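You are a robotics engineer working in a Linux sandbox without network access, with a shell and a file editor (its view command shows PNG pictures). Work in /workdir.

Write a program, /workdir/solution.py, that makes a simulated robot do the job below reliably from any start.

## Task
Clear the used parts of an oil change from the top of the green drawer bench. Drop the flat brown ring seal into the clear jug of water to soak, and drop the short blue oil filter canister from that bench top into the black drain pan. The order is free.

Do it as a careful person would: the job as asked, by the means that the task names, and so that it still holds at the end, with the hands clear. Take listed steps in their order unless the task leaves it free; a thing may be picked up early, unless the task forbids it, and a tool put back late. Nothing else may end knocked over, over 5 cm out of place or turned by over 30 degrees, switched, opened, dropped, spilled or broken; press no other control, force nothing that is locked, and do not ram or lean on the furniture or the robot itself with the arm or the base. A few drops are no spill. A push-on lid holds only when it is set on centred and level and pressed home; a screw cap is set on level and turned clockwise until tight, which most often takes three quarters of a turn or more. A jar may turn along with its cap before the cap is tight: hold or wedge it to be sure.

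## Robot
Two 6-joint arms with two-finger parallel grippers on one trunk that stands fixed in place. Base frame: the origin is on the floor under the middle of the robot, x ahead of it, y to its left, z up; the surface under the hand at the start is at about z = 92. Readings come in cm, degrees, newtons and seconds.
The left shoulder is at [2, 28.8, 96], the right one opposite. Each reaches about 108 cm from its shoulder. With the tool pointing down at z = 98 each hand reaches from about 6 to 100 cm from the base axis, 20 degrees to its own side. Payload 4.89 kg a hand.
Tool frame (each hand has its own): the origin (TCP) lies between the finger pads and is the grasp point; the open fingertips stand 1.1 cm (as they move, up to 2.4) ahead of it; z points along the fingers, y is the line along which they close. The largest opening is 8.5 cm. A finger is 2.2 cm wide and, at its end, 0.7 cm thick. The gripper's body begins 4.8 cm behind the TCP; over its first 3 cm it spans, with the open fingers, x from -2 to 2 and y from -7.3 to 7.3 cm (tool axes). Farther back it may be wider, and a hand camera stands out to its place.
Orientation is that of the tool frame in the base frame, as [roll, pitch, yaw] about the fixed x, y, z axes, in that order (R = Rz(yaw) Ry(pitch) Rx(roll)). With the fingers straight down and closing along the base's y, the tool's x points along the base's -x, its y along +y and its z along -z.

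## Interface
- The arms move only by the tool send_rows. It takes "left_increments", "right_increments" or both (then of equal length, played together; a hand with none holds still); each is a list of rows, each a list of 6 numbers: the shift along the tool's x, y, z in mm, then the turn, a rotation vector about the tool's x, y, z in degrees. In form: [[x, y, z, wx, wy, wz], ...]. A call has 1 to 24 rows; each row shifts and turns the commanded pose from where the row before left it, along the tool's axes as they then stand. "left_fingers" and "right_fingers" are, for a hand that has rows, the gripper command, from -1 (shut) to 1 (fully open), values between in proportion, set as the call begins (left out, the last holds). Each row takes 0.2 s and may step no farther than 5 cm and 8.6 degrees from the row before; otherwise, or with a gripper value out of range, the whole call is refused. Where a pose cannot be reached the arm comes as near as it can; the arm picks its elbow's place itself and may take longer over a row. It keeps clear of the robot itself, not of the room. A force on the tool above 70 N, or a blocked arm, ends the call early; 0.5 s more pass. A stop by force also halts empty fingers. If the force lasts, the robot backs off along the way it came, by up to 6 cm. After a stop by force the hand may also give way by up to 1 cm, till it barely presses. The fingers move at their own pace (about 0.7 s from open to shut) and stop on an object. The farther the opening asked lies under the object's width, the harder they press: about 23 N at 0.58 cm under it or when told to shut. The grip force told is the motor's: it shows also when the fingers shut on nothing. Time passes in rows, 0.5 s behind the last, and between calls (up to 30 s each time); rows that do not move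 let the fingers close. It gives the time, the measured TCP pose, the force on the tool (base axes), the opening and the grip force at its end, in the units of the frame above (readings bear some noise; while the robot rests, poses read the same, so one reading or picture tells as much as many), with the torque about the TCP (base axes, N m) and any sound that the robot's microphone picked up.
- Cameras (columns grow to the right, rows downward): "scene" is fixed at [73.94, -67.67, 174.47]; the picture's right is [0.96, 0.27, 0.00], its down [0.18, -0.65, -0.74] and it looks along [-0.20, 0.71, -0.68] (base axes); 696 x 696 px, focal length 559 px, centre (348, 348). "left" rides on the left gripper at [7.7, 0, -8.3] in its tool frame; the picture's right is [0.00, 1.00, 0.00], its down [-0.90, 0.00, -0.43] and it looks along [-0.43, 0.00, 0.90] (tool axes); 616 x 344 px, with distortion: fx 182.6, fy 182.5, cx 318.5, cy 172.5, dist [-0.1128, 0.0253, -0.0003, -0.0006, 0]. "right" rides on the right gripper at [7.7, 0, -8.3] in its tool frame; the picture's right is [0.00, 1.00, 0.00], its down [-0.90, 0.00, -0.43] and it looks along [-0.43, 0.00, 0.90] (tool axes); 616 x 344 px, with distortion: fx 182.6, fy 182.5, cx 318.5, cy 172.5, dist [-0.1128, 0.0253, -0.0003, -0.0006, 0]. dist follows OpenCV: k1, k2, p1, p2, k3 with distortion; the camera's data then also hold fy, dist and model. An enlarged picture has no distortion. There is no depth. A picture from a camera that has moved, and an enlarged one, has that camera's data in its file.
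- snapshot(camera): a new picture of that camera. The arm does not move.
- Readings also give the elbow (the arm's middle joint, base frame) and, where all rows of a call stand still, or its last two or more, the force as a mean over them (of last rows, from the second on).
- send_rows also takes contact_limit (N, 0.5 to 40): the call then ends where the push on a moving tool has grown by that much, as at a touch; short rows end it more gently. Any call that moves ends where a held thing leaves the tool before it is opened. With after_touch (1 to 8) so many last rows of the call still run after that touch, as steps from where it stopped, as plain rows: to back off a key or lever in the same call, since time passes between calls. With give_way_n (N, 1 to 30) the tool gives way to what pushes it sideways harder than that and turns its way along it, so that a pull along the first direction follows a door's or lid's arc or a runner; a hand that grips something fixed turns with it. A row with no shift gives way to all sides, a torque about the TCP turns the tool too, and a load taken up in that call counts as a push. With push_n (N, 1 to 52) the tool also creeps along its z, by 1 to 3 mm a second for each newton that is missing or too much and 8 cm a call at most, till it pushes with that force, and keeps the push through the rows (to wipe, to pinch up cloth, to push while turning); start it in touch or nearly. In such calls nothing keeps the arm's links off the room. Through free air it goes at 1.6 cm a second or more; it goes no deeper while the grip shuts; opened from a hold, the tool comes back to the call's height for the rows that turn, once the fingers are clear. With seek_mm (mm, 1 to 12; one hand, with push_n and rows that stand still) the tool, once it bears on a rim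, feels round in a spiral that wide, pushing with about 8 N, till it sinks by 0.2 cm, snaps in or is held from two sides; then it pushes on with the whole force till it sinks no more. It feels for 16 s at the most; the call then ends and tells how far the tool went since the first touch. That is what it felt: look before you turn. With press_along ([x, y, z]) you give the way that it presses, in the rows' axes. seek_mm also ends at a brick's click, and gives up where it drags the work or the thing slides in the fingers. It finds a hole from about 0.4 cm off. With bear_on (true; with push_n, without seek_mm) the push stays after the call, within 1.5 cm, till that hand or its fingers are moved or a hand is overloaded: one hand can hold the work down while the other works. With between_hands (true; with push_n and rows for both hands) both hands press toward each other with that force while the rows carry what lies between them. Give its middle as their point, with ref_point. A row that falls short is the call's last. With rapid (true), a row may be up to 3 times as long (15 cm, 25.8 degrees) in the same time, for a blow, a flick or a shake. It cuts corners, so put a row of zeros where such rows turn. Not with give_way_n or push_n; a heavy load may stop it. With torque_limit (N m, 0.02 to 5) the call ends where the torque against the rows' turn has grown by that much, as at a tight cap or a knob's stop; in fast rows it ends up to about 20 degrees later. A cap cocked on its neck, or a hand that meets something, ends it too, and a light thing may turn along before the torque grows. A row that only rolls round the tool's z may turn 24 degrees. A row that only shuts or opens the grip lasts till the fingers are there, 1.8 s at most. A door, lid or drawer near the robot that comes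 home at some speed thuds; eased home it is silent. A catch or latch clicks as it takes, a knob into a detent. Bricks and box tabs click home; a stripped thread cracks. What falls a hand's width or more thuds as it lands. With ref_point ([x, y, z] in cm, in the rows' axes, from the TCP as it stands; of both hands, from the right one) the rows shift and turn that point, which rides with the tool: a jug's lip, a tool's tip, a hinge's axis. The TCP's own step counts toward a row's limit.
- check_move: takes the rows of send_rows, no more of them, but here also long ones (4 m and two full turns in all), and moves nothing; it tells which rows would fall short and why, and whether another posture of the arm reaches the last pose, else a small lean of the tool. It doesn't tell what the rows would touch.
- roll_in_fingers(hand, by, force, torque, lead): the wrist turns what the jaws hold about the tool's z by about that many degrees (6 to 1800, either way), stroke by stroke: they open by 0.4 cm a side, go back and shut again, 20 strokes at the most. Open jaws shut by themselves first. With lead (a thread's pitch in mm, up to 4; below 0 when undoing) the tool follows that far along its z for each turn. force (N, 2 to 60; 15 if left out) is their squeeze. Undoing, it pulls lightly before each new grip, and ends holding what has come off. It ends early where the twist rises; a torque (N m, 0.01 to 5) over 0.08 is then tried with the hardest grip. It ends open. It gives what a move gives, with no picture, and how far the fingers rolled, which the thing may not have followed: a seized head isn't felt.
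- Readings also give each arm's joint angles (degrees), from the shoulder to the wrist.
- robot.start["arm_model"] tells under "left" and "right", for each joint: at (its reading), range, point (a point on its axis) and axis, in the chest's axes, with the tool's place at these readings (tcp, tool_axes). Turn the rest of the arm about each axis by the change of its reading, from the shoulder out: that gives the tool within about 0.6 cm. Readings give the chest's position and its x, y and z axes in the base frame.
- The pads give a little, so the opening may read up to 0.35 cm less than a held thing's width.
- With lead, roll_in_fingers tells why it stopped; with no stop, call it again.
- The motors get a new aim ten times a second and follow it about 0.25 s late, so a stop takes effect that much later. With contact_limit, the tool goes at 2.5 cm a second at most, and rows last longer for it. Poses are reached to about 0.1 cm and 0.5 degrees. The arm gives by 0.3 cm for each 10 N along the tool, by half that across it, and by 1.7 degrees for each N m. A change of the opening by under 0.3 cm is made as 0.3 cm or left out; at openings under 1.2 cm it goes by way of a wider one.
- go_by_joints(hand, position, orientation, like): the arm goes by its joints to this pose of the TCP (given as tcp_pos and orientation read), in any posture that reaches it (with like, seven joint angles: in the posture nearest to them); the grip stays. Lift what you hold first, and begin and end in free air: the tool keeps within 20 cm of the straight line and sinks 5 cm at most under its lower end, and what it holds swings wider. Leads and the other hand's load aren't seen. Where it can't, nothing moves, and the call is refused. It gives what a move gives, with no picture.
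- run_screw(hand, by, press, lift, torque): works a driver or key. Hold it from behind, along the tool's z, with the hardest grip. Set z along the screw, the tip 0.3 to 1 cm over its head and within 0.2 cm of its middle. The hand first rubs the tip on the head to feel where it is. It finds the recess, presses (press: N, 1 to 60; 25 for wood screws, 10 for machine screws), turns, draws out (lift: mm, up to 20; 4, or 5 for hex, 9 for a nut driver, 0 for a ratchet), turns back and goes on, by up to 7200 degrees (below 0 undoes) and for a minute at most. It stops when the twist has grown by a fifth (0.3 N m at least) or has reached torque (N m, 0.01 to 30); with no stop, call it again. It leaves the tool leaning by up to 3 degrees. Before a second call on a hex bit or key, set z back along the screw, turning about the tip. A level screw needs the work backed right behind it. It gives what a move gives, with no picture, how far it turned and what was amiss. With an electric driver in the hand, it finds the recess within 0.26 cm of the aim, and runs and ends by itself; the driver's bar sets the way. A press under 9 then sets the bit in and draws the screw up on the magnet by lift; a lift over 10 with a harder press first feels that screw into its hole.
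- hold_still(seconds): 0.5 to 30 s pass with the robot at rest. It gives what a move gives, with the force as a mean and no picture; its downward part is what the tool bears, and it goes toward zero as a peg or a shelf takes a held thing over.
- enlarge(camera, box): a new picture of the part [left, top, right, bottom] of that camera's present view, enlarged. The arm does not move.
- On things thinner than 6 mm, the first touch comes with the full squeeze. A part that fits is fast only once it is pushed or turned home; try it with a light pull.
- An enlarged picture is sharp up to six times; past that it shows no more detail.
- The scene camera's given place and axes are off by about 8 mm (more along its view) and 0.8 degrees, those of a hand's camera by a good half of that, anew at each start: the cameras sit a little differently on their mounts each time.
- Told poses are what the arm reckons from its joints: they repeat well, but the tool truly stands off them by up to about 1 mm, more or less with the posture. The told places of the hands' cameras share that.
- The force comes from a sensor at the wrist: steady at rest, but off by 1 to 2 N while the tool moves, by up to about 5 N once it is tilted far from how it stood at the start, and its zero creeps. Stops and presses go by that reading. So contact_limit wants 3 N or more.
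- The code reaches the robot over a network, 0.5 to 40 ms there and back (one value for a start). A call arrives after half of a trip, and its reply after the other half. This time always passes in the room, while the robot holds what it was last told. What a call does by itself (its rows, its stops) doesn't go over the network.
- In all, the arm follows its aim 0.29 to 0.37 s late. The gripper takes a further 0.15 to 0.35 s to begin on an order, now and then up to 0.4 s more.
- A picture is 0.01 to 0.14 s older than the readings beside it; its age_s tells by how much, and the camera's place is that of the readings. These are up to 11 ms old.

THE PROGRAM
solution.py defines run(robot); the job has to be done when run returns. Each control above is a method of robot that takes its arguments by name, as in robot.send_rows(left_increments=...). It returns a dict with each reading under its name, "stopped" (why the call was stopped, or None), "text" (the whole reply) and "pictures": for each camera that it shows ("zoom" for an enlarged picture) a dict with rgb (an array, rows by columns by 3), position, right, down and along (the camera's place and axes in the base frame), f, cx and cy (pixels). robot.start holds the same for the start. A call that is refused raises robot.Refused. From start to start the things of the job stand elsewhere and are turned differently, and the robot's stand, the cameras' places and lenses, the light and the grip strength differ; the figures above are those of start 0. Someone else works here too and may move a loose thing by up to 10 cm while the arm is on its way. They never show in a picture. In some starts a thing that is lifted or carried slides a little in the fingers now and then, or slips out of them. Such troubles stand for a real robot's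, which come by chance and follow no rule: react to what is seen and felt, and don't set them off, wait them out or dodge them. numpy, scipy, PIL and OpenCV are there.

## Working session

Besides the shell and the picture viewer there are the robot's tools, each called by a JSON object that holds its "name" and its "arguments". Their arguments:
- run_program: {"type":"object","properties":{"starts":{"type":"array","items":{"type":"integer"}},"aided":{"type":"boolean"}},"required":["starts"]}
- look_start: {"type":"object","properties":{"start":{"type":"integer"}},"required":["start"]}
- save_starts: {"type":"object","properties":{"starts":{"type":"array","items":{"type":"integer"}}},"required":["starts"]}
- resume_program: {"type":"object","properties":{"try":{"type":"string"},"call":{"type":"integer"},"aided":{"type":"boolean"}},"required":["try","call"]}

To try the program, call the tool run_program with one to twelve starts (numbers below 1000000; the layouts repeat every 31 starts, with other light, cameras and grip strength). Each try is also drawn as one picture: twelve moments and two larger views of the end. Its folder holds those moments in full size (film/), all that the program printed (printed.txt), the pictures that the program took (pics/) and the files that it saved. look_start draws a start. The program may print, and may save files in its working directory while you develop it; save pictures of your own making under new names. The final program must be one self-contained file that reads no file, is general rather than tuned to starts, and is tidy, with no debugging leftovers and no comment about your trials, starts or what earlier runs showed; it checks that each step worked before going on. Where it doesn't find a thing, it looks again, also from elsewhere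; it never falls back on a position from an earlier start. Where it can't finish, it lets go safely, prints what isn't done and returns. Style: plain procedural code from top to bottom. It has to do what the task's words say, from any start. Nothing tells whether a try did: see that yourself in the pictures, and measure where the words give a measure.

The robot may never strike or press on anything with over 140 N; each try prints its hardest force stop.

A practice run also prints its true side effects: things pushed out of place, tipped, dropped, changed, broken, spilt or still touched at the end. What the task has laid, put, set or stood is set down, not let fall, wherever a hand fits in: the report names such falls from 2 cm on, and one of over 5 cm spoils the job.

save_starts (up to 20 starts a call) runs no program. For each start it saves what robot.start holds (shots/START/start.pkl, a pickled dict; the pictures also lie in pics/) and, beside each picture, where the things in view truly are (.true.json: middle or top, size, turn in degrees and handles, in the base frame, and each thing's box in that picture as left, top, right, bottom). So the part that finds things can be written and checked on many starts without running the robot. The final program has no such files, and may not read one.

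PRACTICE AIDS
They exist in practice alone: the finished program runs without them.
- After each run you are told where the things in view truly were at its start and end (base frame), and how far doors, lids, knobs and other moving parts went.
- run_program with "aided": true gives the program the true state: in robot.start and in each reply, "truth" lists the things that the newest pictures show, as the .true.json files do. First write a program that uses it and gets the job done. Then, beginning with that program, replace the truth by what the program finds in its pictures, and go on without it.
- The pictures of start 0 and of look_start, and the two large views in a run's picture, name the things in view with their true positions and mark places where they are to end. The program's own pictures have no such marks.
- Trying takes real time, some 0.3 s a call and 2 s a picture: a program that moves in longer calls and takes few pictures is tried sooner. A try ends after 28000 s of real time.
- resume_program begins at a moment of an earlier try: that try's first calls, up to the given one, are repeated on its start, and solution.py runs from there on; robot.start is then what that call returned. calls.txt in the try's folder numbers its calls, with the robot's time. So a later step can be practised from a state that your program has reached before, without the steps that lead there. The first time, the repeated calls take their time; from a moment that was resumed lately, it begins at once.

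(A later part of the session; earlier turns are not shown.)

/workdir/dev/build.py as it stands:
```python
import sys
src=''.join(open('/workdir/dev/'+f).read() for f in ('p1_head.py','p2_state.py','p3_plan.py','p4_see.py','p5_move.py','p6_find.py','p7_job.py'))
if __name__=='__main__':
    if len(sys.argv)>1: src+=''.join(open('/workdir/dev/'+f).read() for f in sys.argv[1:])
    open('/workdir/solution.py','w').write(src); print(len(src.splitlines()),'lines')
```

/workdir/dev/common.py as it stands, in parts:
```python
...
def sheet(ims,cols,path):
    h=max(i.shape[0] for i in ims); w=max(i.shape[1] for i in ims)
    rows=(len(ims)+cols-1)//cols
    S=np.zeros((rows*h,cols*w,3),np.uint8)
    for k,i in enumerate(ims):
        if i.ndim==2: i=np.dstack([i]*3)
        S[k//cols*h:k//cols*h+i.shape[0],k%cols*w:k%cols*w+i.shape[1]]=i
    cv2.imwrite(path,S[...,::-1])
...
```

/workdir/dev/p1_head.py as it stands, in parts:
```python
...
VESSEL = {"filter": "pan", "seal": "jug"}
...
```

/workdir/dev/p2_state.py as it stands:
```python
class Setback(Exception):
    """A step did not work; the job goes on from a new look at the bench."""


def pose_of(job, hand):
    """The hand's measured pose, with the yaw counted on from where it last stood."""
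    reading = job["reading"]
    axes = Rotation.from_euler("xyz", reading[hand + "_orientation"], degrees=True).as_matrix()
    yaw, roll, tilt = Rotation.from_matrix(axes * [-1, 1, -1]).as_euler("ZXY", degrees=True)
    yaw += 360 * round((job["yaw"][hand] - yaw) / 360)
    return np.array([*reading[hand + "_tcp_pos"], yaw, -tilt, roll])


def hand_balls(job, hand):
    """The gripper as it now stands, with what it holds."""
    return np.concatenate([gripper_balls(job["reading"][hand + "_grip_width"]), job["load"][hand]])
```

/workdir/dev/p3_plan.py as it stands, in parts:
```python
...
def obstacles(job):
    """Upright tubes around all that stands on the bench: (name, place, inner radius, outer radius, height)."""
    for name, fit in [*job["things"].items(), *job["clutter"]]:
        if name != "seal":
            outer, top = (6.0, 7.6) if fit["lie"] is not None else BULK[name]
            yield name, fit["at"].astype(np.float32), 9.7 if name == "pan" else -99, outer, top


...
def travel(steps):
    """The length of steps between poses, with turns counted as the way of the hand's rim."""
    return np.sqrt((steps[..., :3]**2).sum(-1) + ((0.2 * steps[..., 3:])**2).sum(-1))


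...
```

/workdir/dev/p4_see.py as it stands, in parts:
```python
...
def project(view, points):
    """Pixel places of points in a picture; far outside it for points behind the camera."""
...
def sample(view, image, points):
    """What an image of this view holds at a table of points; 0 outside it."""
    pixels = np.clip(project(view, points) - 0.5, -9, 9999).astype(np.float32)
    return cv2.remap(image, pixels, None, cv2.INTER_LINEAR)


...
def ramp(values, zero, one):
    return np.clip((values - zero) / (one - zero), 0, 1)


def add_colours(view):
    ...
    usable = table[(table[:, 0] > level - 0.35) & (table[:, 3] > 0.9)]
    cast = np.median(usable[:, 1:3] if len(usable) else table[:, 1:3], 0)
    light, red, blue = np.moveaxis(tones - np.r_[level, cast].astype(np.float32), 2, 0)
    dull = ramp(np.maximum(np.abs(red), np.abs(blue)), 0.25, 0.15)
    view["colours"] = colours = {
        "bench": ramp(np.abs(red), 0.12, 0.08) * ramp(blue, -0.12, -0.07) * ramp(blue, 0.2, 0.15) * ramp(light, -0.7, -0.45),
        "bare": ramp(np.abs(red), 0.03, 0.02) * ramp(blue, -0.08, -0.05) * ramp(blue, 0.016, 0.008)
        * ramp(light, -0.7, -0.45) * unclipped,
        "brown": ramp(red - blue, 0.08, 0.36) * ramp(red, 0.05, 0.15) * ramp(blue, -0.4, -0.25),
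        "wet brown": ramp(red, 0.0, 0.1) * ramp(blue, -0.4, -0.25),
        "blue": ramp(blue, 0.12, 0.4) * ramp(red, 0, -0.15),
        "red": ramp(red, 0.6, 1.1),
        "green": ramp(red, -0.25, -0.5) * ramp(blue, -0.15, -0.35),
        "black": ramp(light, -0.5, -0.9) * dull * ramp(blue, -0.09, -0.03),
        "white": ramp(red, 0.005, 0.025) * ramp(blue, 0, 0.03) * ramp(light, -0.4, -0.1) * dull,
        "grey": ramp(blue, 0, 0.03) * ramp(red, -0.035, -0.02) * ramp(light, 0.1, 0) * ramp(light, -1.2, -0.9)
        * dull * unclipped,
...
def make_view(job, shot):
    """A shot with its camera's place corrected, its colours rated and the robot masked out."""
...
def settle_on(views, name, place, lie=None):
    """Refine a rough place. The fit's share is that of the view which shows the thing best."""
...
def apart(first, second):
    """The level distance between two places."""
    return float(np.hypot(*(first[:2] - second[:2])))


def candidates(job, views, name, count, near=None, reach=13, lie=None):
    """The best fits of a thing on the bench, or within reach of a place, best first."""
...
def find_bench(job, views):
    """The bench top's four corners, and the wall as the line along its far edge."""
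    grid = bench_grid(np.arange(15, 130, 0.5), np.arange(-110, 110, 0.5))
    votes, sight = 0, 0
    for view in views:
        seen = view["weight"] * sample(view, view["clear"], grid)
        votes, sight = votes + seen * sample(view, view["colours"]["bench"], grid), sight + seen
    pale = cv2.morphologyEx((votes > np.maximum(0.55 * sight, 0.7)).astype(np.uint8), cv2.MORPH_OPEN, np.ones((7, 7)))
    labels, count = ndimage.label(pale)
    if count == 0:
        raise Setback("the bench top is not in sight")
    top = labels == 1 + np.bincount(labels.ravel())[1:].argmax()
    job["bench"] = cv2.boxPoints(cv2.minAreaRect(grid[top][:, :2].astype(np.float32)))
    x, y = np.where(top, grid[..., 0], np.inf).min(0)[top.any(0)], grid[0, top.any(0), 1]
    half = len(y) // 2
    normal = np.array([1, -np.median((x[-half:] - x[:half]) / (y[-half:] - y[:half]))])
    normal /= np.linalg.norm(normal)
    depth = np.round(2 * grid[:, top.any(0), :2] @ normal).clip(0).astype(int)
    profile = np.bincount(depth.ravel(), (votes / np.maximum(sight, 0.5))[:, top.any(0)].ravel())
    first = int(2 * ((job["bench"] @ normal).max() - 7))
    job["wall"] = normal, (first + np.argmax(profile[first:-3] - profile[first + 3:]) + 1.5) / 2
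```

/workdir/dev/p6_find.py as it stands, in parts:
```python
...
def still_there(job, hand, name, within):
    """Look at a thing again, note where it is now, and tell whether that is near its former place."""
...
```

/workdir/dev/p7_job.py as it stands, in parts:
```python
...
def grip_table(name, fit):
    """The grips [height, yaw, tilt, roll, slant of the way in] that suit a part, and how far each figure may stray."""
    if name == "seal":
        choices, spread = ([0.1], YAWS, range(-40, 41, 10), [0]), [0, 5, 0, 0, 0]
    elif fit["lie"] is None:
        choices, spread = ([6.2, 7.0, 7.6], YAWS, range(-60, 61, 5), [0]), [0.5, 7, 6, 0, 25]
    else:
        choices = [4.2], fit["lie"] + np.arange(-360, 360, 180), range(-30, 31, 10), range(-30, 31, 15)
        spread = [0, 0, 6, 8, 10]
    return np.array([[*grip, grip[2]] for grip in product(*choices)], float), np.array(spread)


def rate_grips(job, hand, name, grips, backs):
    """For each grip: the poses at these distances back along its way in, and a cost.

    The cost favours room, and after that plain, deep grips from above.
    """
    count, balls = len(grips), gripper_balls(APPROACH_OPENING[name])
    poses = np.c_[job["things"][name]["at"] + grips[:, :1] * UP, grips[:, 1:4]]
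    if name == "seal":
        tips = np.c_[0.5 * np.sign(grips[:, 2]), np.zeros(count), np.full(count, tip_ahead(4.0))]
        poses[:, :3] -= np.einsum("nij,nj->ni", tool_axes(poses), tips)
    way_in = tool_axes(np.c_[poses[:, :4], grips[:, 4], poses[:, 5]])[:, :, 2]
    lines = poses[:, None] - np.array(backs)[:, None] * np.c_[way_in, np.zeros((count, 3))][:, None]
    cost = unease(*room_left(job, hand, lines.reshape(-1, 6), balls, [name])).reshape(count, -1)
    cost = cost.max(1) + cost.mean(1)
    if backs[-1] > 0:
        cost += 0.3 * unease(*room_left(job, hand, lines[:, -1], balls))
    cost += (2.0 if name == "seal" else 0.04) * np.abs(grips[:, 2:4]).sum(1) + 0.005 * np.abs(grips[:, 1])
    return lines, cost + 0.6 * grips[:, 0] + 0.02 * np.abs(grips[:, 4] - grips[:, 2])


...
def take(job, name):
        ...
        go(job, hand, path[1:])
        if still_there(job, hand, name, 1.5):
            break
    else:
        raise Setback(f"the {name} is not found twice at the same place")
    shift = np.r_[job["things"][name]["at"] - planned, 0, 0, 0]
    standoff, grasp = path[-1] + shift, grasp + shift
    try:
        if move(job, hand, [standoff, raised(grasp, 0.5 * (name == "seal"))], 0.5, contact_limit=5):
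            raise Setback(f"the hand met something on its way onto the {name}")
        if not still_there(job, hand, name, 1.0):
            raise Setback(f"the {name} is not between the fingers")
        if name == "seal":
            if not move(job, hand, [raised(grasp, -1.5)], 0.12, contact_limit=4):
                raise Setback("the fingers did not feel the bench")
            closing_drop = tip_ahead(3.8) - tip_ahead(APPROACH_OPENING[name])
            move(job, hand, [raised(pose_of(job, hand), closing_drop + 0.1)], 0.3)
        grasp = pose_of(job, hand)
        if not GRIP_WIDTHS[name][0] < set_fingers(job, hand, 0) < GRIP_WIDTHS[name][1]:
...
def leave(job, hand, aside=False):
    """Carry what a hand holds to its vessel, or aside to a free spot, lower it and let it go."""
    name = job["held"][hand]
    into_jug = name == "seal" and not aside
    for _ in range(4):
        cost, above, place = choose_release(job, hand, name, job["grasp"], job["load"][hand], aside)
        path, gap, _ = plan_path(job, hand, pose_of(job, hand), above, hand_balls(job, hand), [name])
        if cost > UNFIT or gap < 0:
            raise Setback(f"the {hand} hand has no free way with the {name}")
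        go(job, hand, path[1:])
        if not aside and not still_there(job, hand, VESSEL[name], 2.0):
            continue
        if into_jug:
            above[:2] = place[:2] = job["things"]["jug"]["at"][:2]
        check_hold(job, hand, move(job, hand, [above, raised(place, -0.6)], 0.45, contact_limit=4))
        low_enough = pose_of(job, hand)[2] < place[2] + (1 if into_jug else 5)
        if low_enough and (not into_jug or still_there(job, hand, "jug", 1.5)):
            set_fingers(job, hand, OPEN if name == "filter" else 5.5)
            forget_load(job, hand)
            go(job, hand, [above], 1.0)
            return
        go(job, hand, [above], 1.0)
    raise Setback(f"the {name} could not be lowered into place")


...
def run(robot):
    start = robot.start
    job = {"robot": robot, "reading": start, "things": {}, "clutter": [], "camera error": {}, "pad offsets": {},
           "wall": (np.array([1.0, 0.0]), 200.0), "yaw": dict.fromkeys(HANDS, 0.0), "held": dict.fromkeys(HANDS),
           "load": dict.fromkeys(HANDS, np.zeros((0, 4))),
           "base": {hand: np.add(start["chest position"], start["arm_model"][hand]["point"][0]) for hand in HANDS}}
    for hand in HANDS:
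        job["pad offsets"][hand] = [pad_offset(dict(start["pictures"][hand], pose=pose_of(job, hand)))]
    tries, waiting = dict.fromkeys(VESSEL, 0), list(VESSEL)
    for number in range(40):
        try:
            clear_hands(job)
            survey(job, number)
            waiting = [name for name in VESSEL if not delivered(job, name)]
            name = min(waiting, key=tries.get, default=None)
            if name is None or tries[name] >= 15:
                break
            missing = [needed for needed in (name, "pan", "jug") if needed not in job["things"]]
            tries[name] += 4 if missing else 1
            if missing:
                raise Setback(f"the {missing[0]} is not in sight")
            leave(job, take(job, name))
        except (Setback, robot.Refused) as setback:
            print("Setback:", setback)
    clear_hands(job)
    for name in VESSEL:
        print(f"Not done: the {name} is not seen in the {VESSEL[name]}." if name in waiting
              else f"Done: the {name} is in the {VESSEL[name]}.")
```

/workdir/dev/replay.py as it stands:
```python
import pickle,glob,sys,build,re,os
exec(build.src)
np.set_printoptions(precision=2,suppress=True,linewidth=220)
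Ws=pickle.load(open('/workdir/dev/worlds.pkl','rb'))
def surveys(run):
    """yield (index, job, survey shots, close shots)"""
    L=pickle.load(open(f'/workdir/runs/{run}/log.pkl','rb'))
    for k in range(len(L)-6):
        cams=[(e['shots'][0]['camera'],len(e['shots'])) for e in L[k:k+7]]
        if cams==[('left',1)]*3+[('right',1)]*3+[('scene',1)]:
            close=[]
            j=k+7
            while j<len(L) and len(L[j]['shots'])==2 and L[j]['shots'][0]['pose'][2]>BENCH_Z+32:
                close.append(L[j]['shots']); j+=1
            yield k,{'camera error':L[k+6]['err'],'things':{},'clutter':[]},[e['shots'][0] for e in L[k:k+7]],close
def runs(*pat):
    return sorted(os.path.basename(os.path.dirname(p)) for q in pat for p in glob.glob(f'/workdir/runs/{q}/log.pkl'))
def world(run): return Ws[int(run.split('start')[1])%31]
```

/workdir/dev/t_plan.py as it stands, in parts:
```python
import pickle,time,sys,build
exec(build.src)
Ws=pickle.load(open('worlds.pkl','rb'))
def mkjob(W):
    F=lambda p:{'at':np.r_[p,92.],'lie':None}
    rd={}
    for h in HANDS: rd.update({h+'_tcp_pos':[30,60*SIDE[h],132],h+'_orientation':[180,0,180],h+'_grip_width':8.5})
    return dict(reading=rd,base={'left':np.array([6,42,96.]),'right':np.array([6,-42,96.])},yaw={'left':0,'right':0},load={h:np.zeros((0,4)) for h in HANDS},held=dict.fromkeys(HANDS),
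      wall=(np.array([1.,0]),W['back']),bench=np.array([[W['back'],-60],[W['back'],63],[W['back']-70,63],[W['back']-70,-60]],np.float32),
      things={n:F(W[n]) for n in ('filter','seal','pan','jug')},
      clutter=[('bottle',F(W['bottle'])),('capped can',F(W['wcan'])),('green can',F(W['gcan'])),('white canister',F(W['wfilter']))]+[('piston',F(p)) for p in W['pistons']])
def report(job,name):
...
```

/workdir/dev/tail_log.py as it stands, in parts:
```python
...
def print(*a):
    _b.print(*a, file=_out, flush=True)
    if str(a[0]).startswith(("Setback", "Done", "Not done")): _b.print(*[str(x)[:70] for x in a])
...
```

View /workdir/dev/a.png

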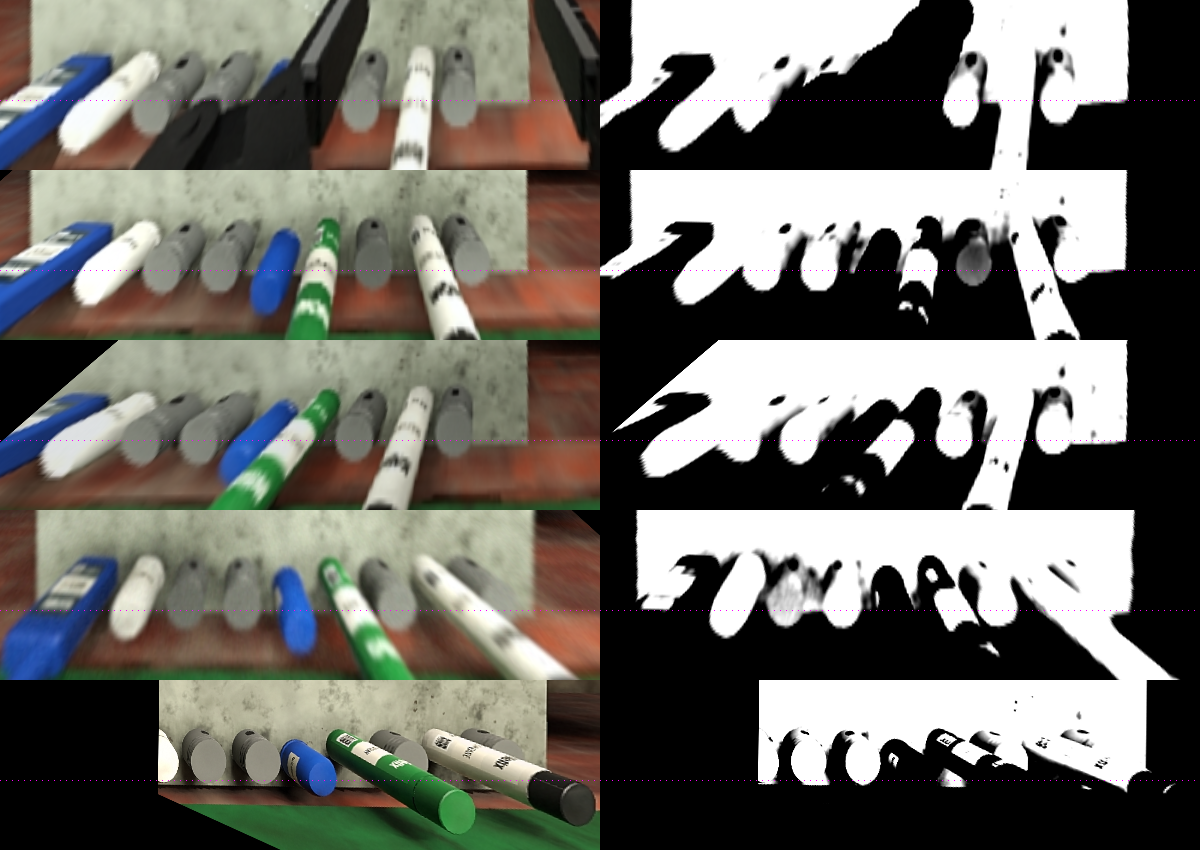

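```bash
cd /workdir/dev; python3 - <<'E'
def rep(f,a,b):
    s=open(f).read(); assert s.count(a)==1,(f,a,s.count(a)); open(f,'w').write(s.replace(a,b))
rep('p4_see.py','''        "brown": ramp''','''        "brick": ramp(red, 0.08, 0.2),
        "brown": ramp''')
rep('p4_see.py','''and the wall as the line along its far edge."""''','''and the line along its far edge where the brick wall begins."""''')
rep('p4_see.py','''    votes, sight = 0, 0
''','''    votes, brick, sight = np.zeros((3, *grid.shape[:2]))
''')
rep('p4_see.py','''        votes, sight = votes + seen * sample(view, view["colours"]["bench"], grid), sight + seen
''','''        votes += seen * sample(view, view["colours"]["bench"], grid)
        brick += seen * sample(view, view["colours"]["brick"], grid)
        sight += seen
''')
rep('p4_see.py','(votes / np.maximum(sight, 0.5))','(brick / np.maximum(sight, 0.5))')
rep('p4_see.py','''    job["wall"] = normal, (first + np.argmax(profile[first:-3] - profile[first + 3:]) + 1.5) / 2''',
'''    job["wall"] = normal, (first + np.argmax(profile[first + 3:first + 23] - profile[first:first + 20]) + 1.5) / 2''')
E
cat > t_w3.py <<'E'
from replay import *
for run in runs('009*','011*','012*')[int(sys.argv[1])::2]:
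    W=world(run); out=[]
    for n,(k,job,shots,close) in enumerate(surveys(run)):
        if n>4: break
        views=[make_view(job,s) for s in shots]; find_bench(job,views)
        C=candidates(job,views,'seal',4)
        out.append('%+.1f %s'%(job['wall'][1]/job['wall'][0][0]-W['back'],[('T' if apart(c['at'],np.array(W['seal']))<2 else 'J' if apart(c['at'],np.array(W['jug']))<6 else 'P' if apart(c['at'],np.array(W['pan']))<13 else '?')+'%.2f'%c['score'] for c in C if c['score']>0.15]))
    print(run,' | '.join(out).replace("'",''),flush=True)
E
export OMP_NUM_THREADS=1; (python3 t_w3.py 0 > o0 2>&1 &  python3 t_w3.py 1 > o1 2>&1; wait); cat o0 o1
```

```text
009_start1 +0.2 [T1.93] | +0.2 [T1.90] | +0.2 [?0.18] | +0.2 [P0.40, P0.22] | +0.2 [P0.18]
009_start2 -0.1 [T1.47, ?0.26, ?0.21, ?0.20] | -0.1 [T1.40, ?0.25, ?0.20, ?0.19] | +0.8 [?0.21, ?0.18, ?0.18, ?0.16] | +0.8 [?0.24, ?0.22, ?0.22, ?0.20] | -0.1 [?0.21, ?0.19, ?0.16, ?0.15]
009_start24 +1.2 [T1.41] | +1.3 [T1.54, ?0.20] | +1.2 [?1.61] | +1.3 [?1.68, P0.81, P0.16] | +1.2 []
011_start13 +0.4 [T1.77, ?0.15] | +0.4 [T1.69] | +0.4 [] | +0.4 [] | +0.4 [P0.33, P0.20]
011_start3 +0.3 [T4.15] | +0.3 [T4.09] | +0.3 [] | +0.3 [P0.40, P0.37]
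011_start6 +0.8 [T4.93] | +0.8 [T2.95] | +0.8 [?0.23, ?0.19, ?0.18] | +0.8 [P0.30, P0.27]
012_start62 +1.4 [T1.96, ?0.18] | +1.3 [T1.98, P0.31, P0.26, P0.20] | +1.3 [P0.67, P0.20, ?0.19, P0.17] | +1.3 [P0.38, P0.27, P0.20, ?0.18]
012_start64 +0.8 [T1.20, ?0.22, ?0.20, ?0.19] | +0.8 [T1.20, ?0.20, ?0.19, ?0.16] | +0.8 [?0.23, ?0.20, ?0.19, ?0.18] | +0.8 [?0.23, ?0.22, ?0.19, ?0.17] | +0.8 [?0.19, ?0.17, ?0.16, ?0.15]
012_start73 +0.9 [T1.20, ?0.26, ?0.24, ?0.23] | +0.9 [T1.12, ?0.21, ?0.21, ?0.19] | +0.9 [P0.34, ?0.22, ?0.21, ?0.21]
012_start82 +0.8 [T1.36, ?0.20, ?0.17] | +0.8 [T1.21, ?0.16] | +0.8 [?0.17, ?0.15] | +0.8 [?0.25, P0.19, ?0.18]
012_start84 +0.8 [T2.15] | +0.8 [T2.05, P0.36, P0.17] | +0.8 [P0.18]
012_start86 -0.2 [T1.26] | -0.2 [T1.44, ?0.19] | -0.2 [] | -0.2 [P0.52] | -0.2 []
009_start19 +0.8 [T1.48, ?0.18, ?0.17] | +0.4 [T1.47, ?0.20, P0.19] | +0.8 [P0.40, ?0.22, ?0.20]
009_start23 +0.8 [T3.78, ?0.26, ?0.24, ?0.22] | +0.8 [T3.19, P0.35, P0.24, P0.20] | +0.8 [P0.21, ?0.20, ?0.19, ?0.15]
009_start4 +0.8 [T1.08] | +0.8 [T1.57, P0.46, P0.18, P0.17] | +0.8 [P0.33, P0.15]
011_start18 +0.2 [T1.20, ?0.21] | +0.2 [T2.49, ?0.20] | +0.2 [?0.21, ?0.16] | +0.2 [?0.17] | +0.3 [?0.27]
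011_start44 +0.3 [T1.53] | +0.3 [T1.40] | +0.3 [] | +0.3 [?0.17] | +0.3 []
011_start8 +0.8 [T1.41] | +0.8 [T1.35] | +0.8 [] | +0.8 [P0.47]
012_start63 +0.3 [T1.67] | +0.3 [T1.45, P0.55, P0.20] | +0.8 [P0.23, P0.21]
012_start67 -0.2 [T1.28] | -0.1 [T1.14, P0.51, P0.16] | -0.2 [P0.29, P0.19]
012_start81 +1.3 [T1.26, ?0.16, ?0.15] | +1.4 [T1.24, ?0.23, P0.18] | +1.4 [?0.24, ?0.23, ?0.16, P0.16]
012_start83 +0.3 [T1.65, ?0.19] | +0.2 [T1.85, P0.34, P0.19] | +0.3 [P0.39, P0.24]
012_start85 +0.3 [T4.29, ?0.22, ?0.19, ?0.17] | +0.8 [T4.06, P0.29, ?0.25, ?0.19] | +0.3 [?0.24, P0.20, P0.18, ?0.17]
012_start92 +0.8 [T1.24] | +0.8 [T1.34, ?0.22, P0.21, ?0.20] | +0.8 [P0.20, P0.20]
```

```bash
cd /workdir/dev; sed -i 's/profile\[first:first + 20\]) + 1.5) \/ 2/profile[first:first + 20]) + 0.5) \/ 2/' p4_see.py; cat > t_fs.py <<'E'
from replay import *
from common import sheet
ims=[]
for run,n in (('009_start24',3),('012_start62',2),('012_start86',3),('012_start63',1),('012_start64',0)):
    k,job,shots,close=list(surveys(run))[n]
    views=[make_view(job,s) for s in shots]; find_bench(job,views)
    C=candidates(job,views,'seal',4)
    for c in C[:2]:
        if c['score']<0.45: continue
        sh=[settle_on([v],'seal',c['at'])['share'] for v in views]
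        v=views[int(np.argmax(sh))]; p=project(v,c['at'])
        crop=cv2.getRectSubPix(v['rgb'],(60,60),tuple(map(float,p))); m=cv2.getRectSubPix(v['colours']['brown'],(60,60),tuple(map(float,p)))
        sel=m[22:38,22:38]>0.6
        print(run,c['at'][:2],'%.2f'%c['score'],np.round(sh,2),np.median(crop[22:38,22:38][sel],0), np.percentile(v['rgb'].mean(2),75))
        ims.append(cv2.resize(crop,(240,240),interpolation=cv2.INTER_NEAREST))
sheet(ims,4,'a.png')
E
OMP_NUM_THREADS=1 python3 t_fs.py
```

```text
009_start24 [ 43.25 -19.84] 1.68 [1.   0.   0.   0.84 0.   0.   0.94] [137.  94.  78.] 166.33333333333334
009_start24 [ 56.78 -55.99] 0.81 [0.94 0.   0.   0.39 0.03 0.37 0.02] [17.  9.  7.] 166.33333333333334
012_start62 [ 59.31 -17.41] 0.67 [0.   0.03 0.   0.88 0.04 0.   0.05] [15.  7.  3.] 141.0
012_start86 [ 55.86 -55.16] 0.52 [0.79 0.   0.   0.   0.14 0.24 0.  ] [22. 10.  7.] 173.33333333333334
012_start63 [45.16 -9.04] 1.45 [1. 0. 0. 1. 0. 0. 1.] [135.  80.  58.] 161.66666666666666
012_start63 [ 51.76 -47.14] 0.55 [0.85 0.   0.   0.   0.03 0.   0.06] [13.  4.  2.] 140.66666666666666
012_start64 [48.33 12.57] 1.20 [1.   0.   0.   0.98 0.   0.   0.55] [124.  77.  59.] 166.66666666666666
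```

View /workdir/dev/a.png

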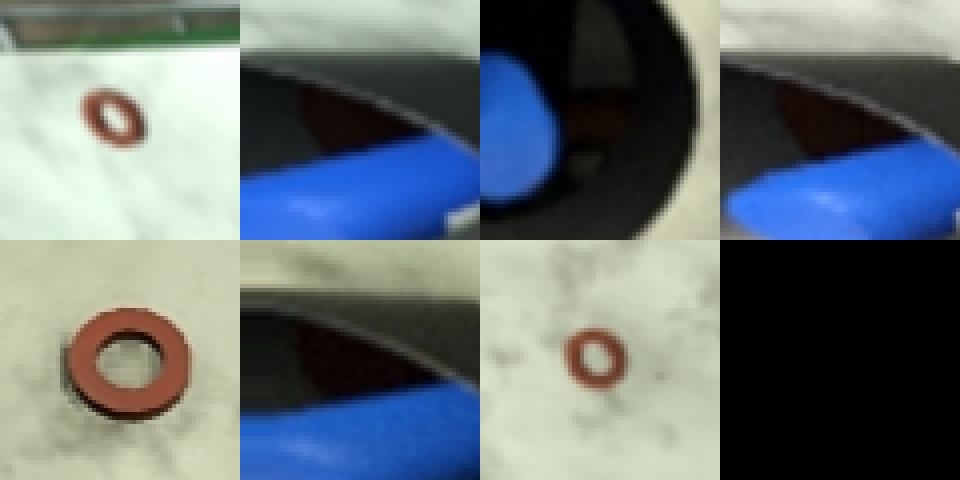

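```bash
cd /workdir/dev; grep -h "GRASP seal" -A9 ../runs/011_start{3,8}/dev.txt | grep -E "GRASP|fingers left 0|fingers right 0" | cut -c1-110; python3 - <<'E'
def rep(f,a,b):
    s=open(f).read(); assert s.count(a)==1,(f,a,s.count(a)); open(f,'w').write(s.replace(a,b))
rep('p4_see.py','''ramp(red, 0.05, 0.15) * ramp(blue, -0.4, -0.25),''','''ramp(red, 0.05, 0.15) * ramp(blue, -0.4, -0.25) * ramp(light, -1.9, -1.5),''')
rep('p7_job.py','''    cost += (2.0 if name == "seal" else 0.04)''','''    cost += sum(5.0 * (travel(poses - pose) < 6) for pose in job["bumped"])
    cost += (0.3 if name == "seal" else 0.04)''')
rep('p7_job.py','''    The cost favours room, and after that plain, deep grips from above.''','''    The cost favours room, and after that plain, deep grips from above, unlike any that met something.''')
rep('p7_job.py','''contact_limit=5):
''','''contact_limit=5):
            job["bumped"].append(grasp)
''')
rep('p7_job.py','"clutter": [], ','"clutter": [], "bumped": [], ')
rep('p7_job.py','still_there(job, hand, VESSEL[name], 2.0)','still_there(job, hand, VESSEL[name], 3.0)')
rep('t_plan.py','return dict(reading=rd,','return dict(bumped=[],reading=rd,')
E
export OMP_NUM_THREADS=1; (python3 t_plan.py 0 > o0 2>&1 &  python3 t_plan.py 1 > o1 2>&1; wait); sort -n o0 o1
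```

```text
GRASP seal left [ 61.31  14.91  94.16 -18.52  40.     0.  ] standoff [ 56.13  16.65 100.67] gap 2.2
  fingers left 0 -> 4.12 force 26.8 [0.6, -0.5, 0.1]
GRASP seal left [34.24 17.39 94.42  0.   10.    0.  ] standoff [ 32.76  17.39 102.79] gap 3.5
  fingers left 0 -> 4.2 force 20.8 [-0.2, -0.4, 0.4]
 0 l h7.6 yaw 107 tilt-19 | gaps 3.8 1.6 1.4 sl 2.6 | rel c 0.8 yaw 100 fall 0.5 maxz 14 t2.0 || l h2.4 yaw   0 tilt  0 | gaps 12.1 3.6 3.7 sl 26
 1 r h7.6 yaw  28 tilt  6 | gaps 3.3 1.1 1.5 sl 1.3 | rel c 0.8 yaw  20 fall 0.5 maxz 12 t2.4 || r h2.4 yaw   0 tilt  0 | gaps 6.6 3.6 3.3 sl 23.
 2 r h6.2 yaw-151 tilt-39 | gaps 3.7 1.3 1.2 sl 1.7 | rel c 4.7 yaw-140 fall 0.5 maxz 14 t2.2 || l h2.3 yaw   7 tilt 30 | gaps 7.6 3.4 2.8 sl 12.
 3 r h6.2 yaw   0 tilt  0 | gaps 4.2 8.1 3.8 sl 13.0 | rel c 0.6 yaw   0 fall 0.5 maxz 12 t2.2 || l h2.4 yaw  29 tilt  0 | gaps 3.8 3.4 3.4 sl 21.
 4 r h6.2 yaw -16 tilt 14 | gaps 3.9 4.1 3.4 sl 1.9 | rel c 0.7 yaw -20 fall 0.5 maxz 13 t2.0 || r h2.4 yaw  71 tilt  0 | gaps 3.6 2.2 2.7 sl 23.
 5 r h6.2 yaw   0 tilt 20 | gaps 3.9 3.9 3.9 sl 1.9 | rel c 1.0 yaw   0 fall 0.5 maxz 12 t2.2 || l h2.4 yaw  15 tilt  0 | gaps 12.1 3.6 3.8 sl 22
 6 l h6.2 yaw   0 tilt  0 | gaps 4.2 5.9 3.8 sl 26.7 | rel c 0.6 yaw   0 fall 0.5 maxz 12 t2.1 || l h2.4 yaw -11 tilt  0 | gaps 3.9 3.6 3.2 sl 20.
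 7 r h6.9 yaw 180 tilt-32 | gaps 4.3 3.7 3.2 sl 1.9 | rel c 1.1 yaw 180 fall 0.5 maxz 13 t2.2 || l h2.4 yaw   0 tilt  0 | gaps 9.4 3.6 3.8 sl 19.
 8 r h6.2 yaw   0 tilt  0 | gaps 4.2 4.7 3.8 sl 16.1 | rel c 0.6 yaw   0 fall 0.5 maxz 12 t2.1 || l h2.4 yaw   0 tilt  0 | gaps 8.4 3.6 3.3 sl 11.
 9 r h7.1 yaw 188 tilt-33 | gaps 4.4 3.7 2.7 sl 2.2 | rel c 1.1 yaw 180 fall 0.5 maxz 13 t2.3 || l h2.4 yaw   0 tilt  0 | gaps 11.3 3.6 3.6 sl 17
10 r h6.6 yaw  22 tilt 25 | gaps 4.1 3.2 3.1 sl 4.4 | rel c 3.1 yaw  20 fall 0.5 maxz 13 t1.9 || l h2.4 yaw  17 tilt  0 | gaps 3.9 3.6 3.8 sl 13.
11 r h6.2 yaw   0 tilt  0 | gaps 4.2 8.0 3.5 sl 4.3 | rel c 0.6 yaw   0 fall 0.5 maxz 12 t2.4 || l h2.4 yaw   0 tilt  0 | gaps 4.8 3.6 3.3 sl 26.
12 r h6.2 yaw-145 tilt-34 | gaps 3.7 3.6 3.2 sl 2.0 | rel c 4.2 yaw-140 fall 0.5 maxz 12 t2.1 || l h2.4 yaw  48 tilt 20 | gaps 3.9 3.5 3.1 sl 26.
13 l h6.2 yaw   0 tilt  0 | gaps 4.2 4.6 3.8 sl 18.2 | rel c 0.6 yaw   0 fall 0.5 maxz 12 t2.2 || l h2.4 yaw   0 tilt  0 | gaps 8.8 3.6 3.5 sl 21.
14 r h6.2 yaw   0 tilt  0 | gaps 4.2 5.0 3.9 sl 2.8 | rel c 0.6 yaw   0 fall 0.5 maxz 12 t2.4 || l h2.4 yaw   0 tilt  0 | gaps 12.1 3.6 3.5 sl 22
15 r h6.5 yaw  64 tilt 20 | gaps 4.1 3.9 3.2 sl 13.8 | rel c 0.8 yaw  60 fall 0.5 maxz 12 t2.2 || l h2.4 yaw   0 tilt  0 | gaps 8.4 3.6 3.7 sl 17.
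16 r h6.2 yaw  18 tilt  6 | gaps 4.1 5.1 3.9 sl 2.0 | rel c 0.7 yaw  20 fall 0.5 maxz 12 t2.2 || l h2.4 yaw   0 tilt  0 | gaps 12.1 3.6 3.7 sl 24
17 r h6.2 yaw  20 tilt 10 | gaps 4.1 3.4 3.5 sl 13.4 | rel c 0.6 yaw  20 fall 0.5 maxz 12 t2.4 || l h2.4 yaw  -4 tilt 10 | gaps 4.8 3.5 3.5 sl 8.6
18 l h6.2 yaw   0 tilt  0 | gaps 4.2 4.8 3.9 sl 18.5 | rel c 0.6 yaw   0 fall 0.5 maxz 12 t2.1 || l h2.4 yaw   0 tilt  0 | gaps 11.6 3.6 3.5 sl 25
19 l h6.2 yaw-145 tilt-42 | gaps 3.6 2.9 3.1 sl 3.0 | rel c 4.7 yaw-140 fall 0.5 maxz 12 t2.1 || l h2.4 yaw   0 tilt  0 | gaps 7.4 3.6 3.3 sl 10.
20 r h7.4 yaw   0 tilt 28 | gaps 4.8 3.2 2.3 sl 4.6 | rel c 2.2 yaw   0 fall 0.5 maxz 13 t2.1 || l h2.4 yaw   0 tilt  0 | gaps 12.1 3.6 3.8 sl 6.
21 r h7.4 yaw 179 tilt-35 | gaps 4.6 3.8 3.5 sl 1.9 | rel c 1.4 yaw 160 fall 0.5 maxz 13 t2.0 || l h2.4 yaw   0 tilt  0 | gaps 9.1 3.6 3.2 sl 11.
22 r h6.9 yaw-107 tilt-30 | gaps 4.2 3.9 3.1 sl 1.9 | rel c 1.1 yaw-100 fall 0.5 maxz 13 t2.1 || l h2.4 yaw  65 tilt 20 | gaps 4.3 3.0 3.2 sl 20.
23 r h6.2 yaw  36 tilt  7 | gaps 4.1 6.4 3.8 sl 1.9 | rel c 0.7 yaw  40 fall 0.5 maxz 12 t2.4 || l h2.4 yaw  64 tilt 20 | gaps 4.1 2.1 3.2 sl 10.
24 r h6.2 yaw-112 tilt-56 | gaps 2.1 1.6 2.1 sl 0.0 | rel c15.6 yaw-100 fall 3.0 maxz 15 t2.8 || l h2.4 yaw   0 tilt  0 | gaps 12.1 3.6 3.8 sl 18
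25 r h6.2 yaw   0 tilt  0 | gaps 4.2 8.1 3.8 sl 4.7 | rel c 0.6 yaw   0 fall 0.5 maxz 12 t2.3 || r h2.4 yaw   0 tilt  0 | gaps 9.9 3.6 3.2 sl 18.
26 r h6.2 yaw  -4 tilt 18 | gaps 3.9 3.9 3.4 sl 3.2 | rel c 1.0 yaw   0 fall 0.5 maxz 12 t2.0 || r h2.4 yaw  25 tilt  0 | gaps 3.5 3.1 3.2 sl 26.
27 l h6.2 yaw  -7 tilt  7 | gaps 4.1 8.0 3.9 sl 2.2 | rel c 0.8 yaw   0 fall 0.5 maxz 12 t2.1 || l h2.4 yaw  38 tilt  0 | gaps 6.2 3.6 3.7 sl 25.
28 r h6.2 yaw  55 tilt 18 | gaps 3.9 3.3 3.3 sl 3.0 | rel c 1.0 yaw  60 fall 0.5 maxz 12 t2.3 || l h2.4 yaw  26 tilt  0 | gaps 4.3 3.6 3.4 sl 20.
29 l h6.2 yaw   0 tilt 25 | gaps 3.8 3.7 3.3 sl 24.9 | rel c 3.7 yaw   0 fall 0.5 maxz 12 t2.2 || l h2.4 yaw  63 tilt 20 | gaps 4.3 3.5 3.2 sl 18.
30 r h6.2 yaw  22 tilt  9 | gaps 4.1 4.1 3.9 sl 2.2 | rel c 0.7 yaw  20 fall 0.5 maxz 12 t2.4 || l h2.4 yaw   0 tilt  0 | gaps 12.1 3.6 3.2 sl 25
```

```bash
cd /workdir/dev; cat > t_moved.py <<'E'
from t_plan import *
rng=np.random.default_rng(int(sys.argv[1]))
res=[]
for i in range(int(sys.argv[1]),31,2):
    W=Ws[i]; out=[]
    for name,r,N in (('filter',3.8,7 if W['filter'][0]>70 else 2),('seal',2.1,2)):
        n=0
        for _ in range(300):
            job=mkjob(W); a=rng.uniform(0,2*np.pi); p=np.array(W[name])+rng.uniform(4,10)*np.array([np.cos(a),np.sin(a)])
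            if p[0]+r>W['back']-1 or p[0]-r<W['back']-69: continue
            if name=='seal': job['things']['filter']['at']=job['things']['pan']['at']
            if any(apart(p,pl)<o+r+1.5 for nm,pl,_,o,_ in obstacles(job) if nm!=name): continue
            job['things'][name]['at']=np.r_[p,92.]
            s=report(job,name); n+=1
            m=re.search(r'gaps (\S+) (\S+) (\S+)',s)
            out.append('%s%s'%(name[0],'%.1f'%min(map(float,m.groups())) if m else ' %s@%s'%('NOROOM' if 'room' in s else s,p.round(1))))
            if n==N: break
    print('%2d'%i,' '.join(out),flush=True)
E
sed -i 's/^import pickle,time,sys,build/import pickle,time,sys,build,re/' t_plan.py
export OMP_NUM_THREADS=1; (python3 t_moved.py 0 > o0 2>&1 &  python3 t_moved.py 1 > o1 2>&1; wait); sort -n o0 o1
```

```text
 0 f1.0 f NOROOM@[97.2 25.4] f0.5 f0.7 f NOROOM@[94.8 20.7] f NOROOM@[95.8 21.1] f2.0 s3.6 s3.6
 1 f1.0 f1.0 f1.9 f1.8 f1.0 f1.2 f1.9 s3.1 s1.8
 2 f2.8 f3.9 f2.3 f3.6 f3.7 f3.6 f3.7 s3.6 s2.9
 3 f3.8 f3.9 s3.6 s3.2
 4 f1.0 f2.8 f2.0 f3.7 f3.4 f3.6 f3.2 s3.1 s1.0
 5 f3.6 f3.6 f3.6 f3.6 f3.6 f2.8 f3.6 s3.6 s3.5
 6 f3.9 f3.8 s3.5 s2.9
 7 f2.7 f3.2 f2.2 f2.4 f1.5 f3.0 f2.6 s3.2 s3.6
 8 f3.8 f3.9 s3.3 s3.5
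 9 f3.4 f2.7 f2.3 f3.6 f1.5 f2.8 f2.9 s3.6 s3.2
10 f3.0 f3.6 f3.0 f3.3 f3.7 f2.9 f2.1 s3.6 s2.9
11 f3.6 f3.8 f3.5 f3.8 f3.8 f3.8 f3.7 s3.6 s3.0
12 f3.0 f3.7 f3.0 f3.7 f3.4 f1.5 f2.3 s3.4 s3.5
13 f3.8 f3.8 s3.5 s3.5
14 f3.1 f3.8 f3.6 f3.8 f3.6 f3.8 f3.8 s3.6 s3.6
15 f3.8 f3.6 f3.9 f2.5 f3.7 f3.7 f3.9 s3.2 s3.1
16 f3.8 f3.2 f3.3 f3.9 f3.9 f3.5 f3.2 s3.6 s3.3
17 f3.8 f3.8 f3.0 f2.8 f2.9 f3.0 f3.6 s1.6 s1.8
18 f3.8 f3.9 s3.2 s3.6
19 f2.8 f1.3 f3.3 f2.1 f3.3 f2.5 f3.3 s3.5 s3.2
20 f3.1 f3.7 f3.9 f2.7 f3.4 f3.5 f3.9 s3.6 s3.6
21 f3.5 f3.2 f3.6 f2.7 f1.3 f3.1 f3.2 s3.3 s2.8
22 f3.4 f3.3 f3.6 f1.0 f3.0 f3.1 f1.0 s1.1 s3.5
23 f3.6 f3.2 f3.8 f3.8 f2.7 f3.7 f3.8 s3.2 s2.8
24 f NOROOM@[94.8  3.9] f2.7 f NOROOM@[100.2  11.4] f3.3 f1.0 f NOROOM@[99.1 11.6] f NOROOM@[102.7   8.6] s3.6 s3.3
25 f3.8 f3.8 f3.8 f3.6 f3.8 f3.6 f3.8 s3.5 s3.6
26 f2.6 f2.4 f2.9 f3.5 f1.1 f3.2 f2.5 s3.5 s3.6
27 f3.9 f3.9 f3.9 f3.9 f3.5 f3.9 f3.9 s3.6 s3.1
28 f3.0 f3.3 f1.5 f3.5 f1.5 f3.8 f3.9 s3.6 s3.5
29 f3.9 f3.7 f3.7 f3.2 f3.8 f3.4 f3.6 s1.4 s1.9
30 f3.8 f3.4 f3.1 f3.8 f3.4 f2.8 f3.8 s3.6 s3.6
```

```bash
cd /workdir/dev; cat > t_moved2.py <<'E'
from t_plan import *
i=int(sys.argv[1]); W=Ws[i]
print(W)
for dx in (-4,-2,0,2,4):
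    out=[]
    for dy in (-8,-5,-2.5,0,2.5,5,8):
        job=mkjob(W); p=np.array(W['filter'])+[dx,dy]
        if p[0]+3.8>W['back']-1 or any(apart(p,pl)<o+3.8+1.0 for nm,pl,_,o,_ in obstacles(job) if nm!='filter'): out.append('      -       '); continue
        job['things']['filter']['at']=np.r_[p,92.]
        s=report(job,'filter'); m=re.search(r'yaw *(\S+) tilt *(\S+) \| gaps (\S+) (\S+) (\S+)',s)
        out.append('%s%4s%4s %4.1f '%(s[0],m[1],m[2],min(map(float,m.groups()[2:]))) if m else '%-14s'%('   NOROOM' if 'room' in s else s))
    print('%5.1f'%p[0],'|'.join(out),flush=True)
E
export OMP_NUM_THREADS=1; (python3 t_moved2.py 0 > o0 2>&1 &  python3 t_moved2.py 24 > o1 2>&1; wait); cat o0 o1
sed -i 's/range(-60, 61, 5)/range(-85, 86, 5)/' p7_job.py;  (python3 t_moved2.py 0 > o0 2>&1 &  python3 t_moved2.py 24 > o1 2>&1; wait); tail -qn5 o0 o1
```

```text
{'back': 102.9, 'jug': array([47.37321748, 51.70563325]), 'jugyaw': -23.0, 'pan': array([ 57. , -25.5]), 'filter': array([93.2, 24.4]), 'seal': array([45.5,  4.2]), 'wcan': array([78.9, 46.8]), 'gcan': array([79.21, 23.67]), 'bottle': array([ 78.71, -33.69]), 'pistons': [array([ 80.29, -10.68]), array([80.09, 34.62]), array([79.5 , 55.92]), array([80.21,  1.62])], 'wfilter': array([ 79.2, -21.5])}
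 89.2 r-113 -43  3.2 |r-109 -50  1.3 |l 128  -4  0.8 |l  43   5  0.8 |l  86 -28  1.6 |l -83  13  0.9 |l  -4   2  0.6 
 91.2 r-131 -44  3.0 |r-124 -51  1.5 |l  90 -24  1.1 |l -88  20  1.2 |l -86  15  1.5 |l -78  12  1.3 |l -64   8  0.8 
 93.2 r-140 -45  3.2 |r-134 -55  2.0 |l  98 -23  1.2 |l 107 -19  1.4 |l -62  14  1.7 |l -49   9  0.8 |l 127  -8  2.0 
 95.2 r  31  54  2.4 |l  13  60  0.3 |   NOROOM     |l 122 -20  0.5 |l 131 -17  0.9 |l -35  11  1.0 |l -32  10  1.4 
 97.2    NOROOM     |   NOROOM     |   NOROOM     |   NOROOM     |l 160 -59  0.3 |l -29  15  0.7 |l -29  15  0.7 
{'back': 108.0, 'jug': array([58.24905578, 20.34590578]), 'jugyaw': 178.0, 'pan': array([ 60.8, -48.1]), 'filter': array([98.9,  4.2]), 'seal': array([ 41. , -13.6]), 'wcan': array([83.9, 24.5]), 'gcan': array([84.21,  1.37]), 'bottle': array([ 83.71, -55.99]), 'pistons': [array([ 85.29, -32.98]), array([85.09, 12.32]), array([84.5 , 33.62]), array([ 85.21, -20.68])], 'wfilter': array([ 84.2, -43.8])}
 94.9 r-100 -46  3.1 |r -95 -55  1.7 |r -92 -60  0.6 |   NOROOM     |   NOROOM     |left relay    |left relay    
 96.9 r-110 -44  3.3 |r-116 -42  1.4 |r-109 -47  1.0 |r-102 -60  1.0 |l 147 -48  0.4 |l 156 -46  1.0 |l-175 -50  0.9 
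 98.9 r-131 -43  3.3 |r-120 -51  2.8 |r  65  57  2.3 |r-112 -56  1.6 |   NOROOM     |   NOROOM     |l -83  60  0.4 
100.9 r-142 -49  2.8 |r-133 -53  2.2 |r-143 -51  1.9 |r-136 -54  1.4 |r-131 -58  1.1 |   NOROOM     |   NOROOM     
102.9 r-150 -48  1.2 |r-150 -48  1.2 |r-147 -50  1.0 |r-145 -55  0.7 |   NOROOM     |   NOROOM     |   NOROOM     
 89.2 r-117 -42  2.8 |r-111 -49  1.1 |l 128  -4  0.8 |l  79 -32  1.0 |l  85 -27  1.0 |l -83  13  0.9 |l  -4   2  0.6 
 91.2 r-131 -44  3.0 |r-124 -51  1.5 |l  90 -23  1.1 |l -88  20  1.2 |l -86  15  1.5 |l -78  12  1.3 |l -64   8  0.8 
 93.2 r-140 -45  3.2 |r-134 -55  2.0 |l  98 -23  1.2 |l 107 -19  1.4 |l -63  14  1.1 |l -49   9  0.8 |l 127  -8  2.0 
 95.2 r  31  54  2.4 |l  13  60  0.3 |   NOROOM     |l 122 -20  0.5 |l 131 -17  0.9 |l -35  11  1.0 |l -32  10  1.4 
 97.2 l  53  64  0.3 |   NOROOM     |   NOROOM     |   NOROOM     |l 161 -64  0.5 |l -29  15  0.7 |l -29  15  0.7 
 94.9 r-100 -46  3.2 |r -95 -55  1.7 |r  88  64  0.8 |   NOROOM     |   NOROOM     |left relay    |left relay    
 96.9 r-110 -44  3.3 |r-116 -42  1.4 |r-109 -47  1.0 |r-101 -60  1.0 |l 147 -48  0.4 |l 156 -46  1.1 |l-174 -51  0.8 
 98.9 r-132 -38  3.4 |r-120 -51  2.8 |r  65  57  2.3 |r-112 -57  1.6 |   NOROOM     |   NOROOM     |l -80  69  1.1 
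100.9 r-143 -44  2.8 |r-133 -53  2.2 |r-143 -51  1.9 |r-136 -54  1.4 |r-131 -58  1.1 |   NOROOM     |   NOROOM     
102.9 r-150 -48  1.2 |r-150 -48  1.2 |r-147 -50  1.0 |r-145 -55  0.7 |   NOROOM     |   NOROOM     |   NOROOM     
```

```bash
cd /workdir/dev; sed -i 's/range(-85, 86, 5)/range(-70, 71, 5)/' p7_job.py; rm -rf ../runs/010_*; python3 build.py tail_log.py
```

```text
964 lines
```

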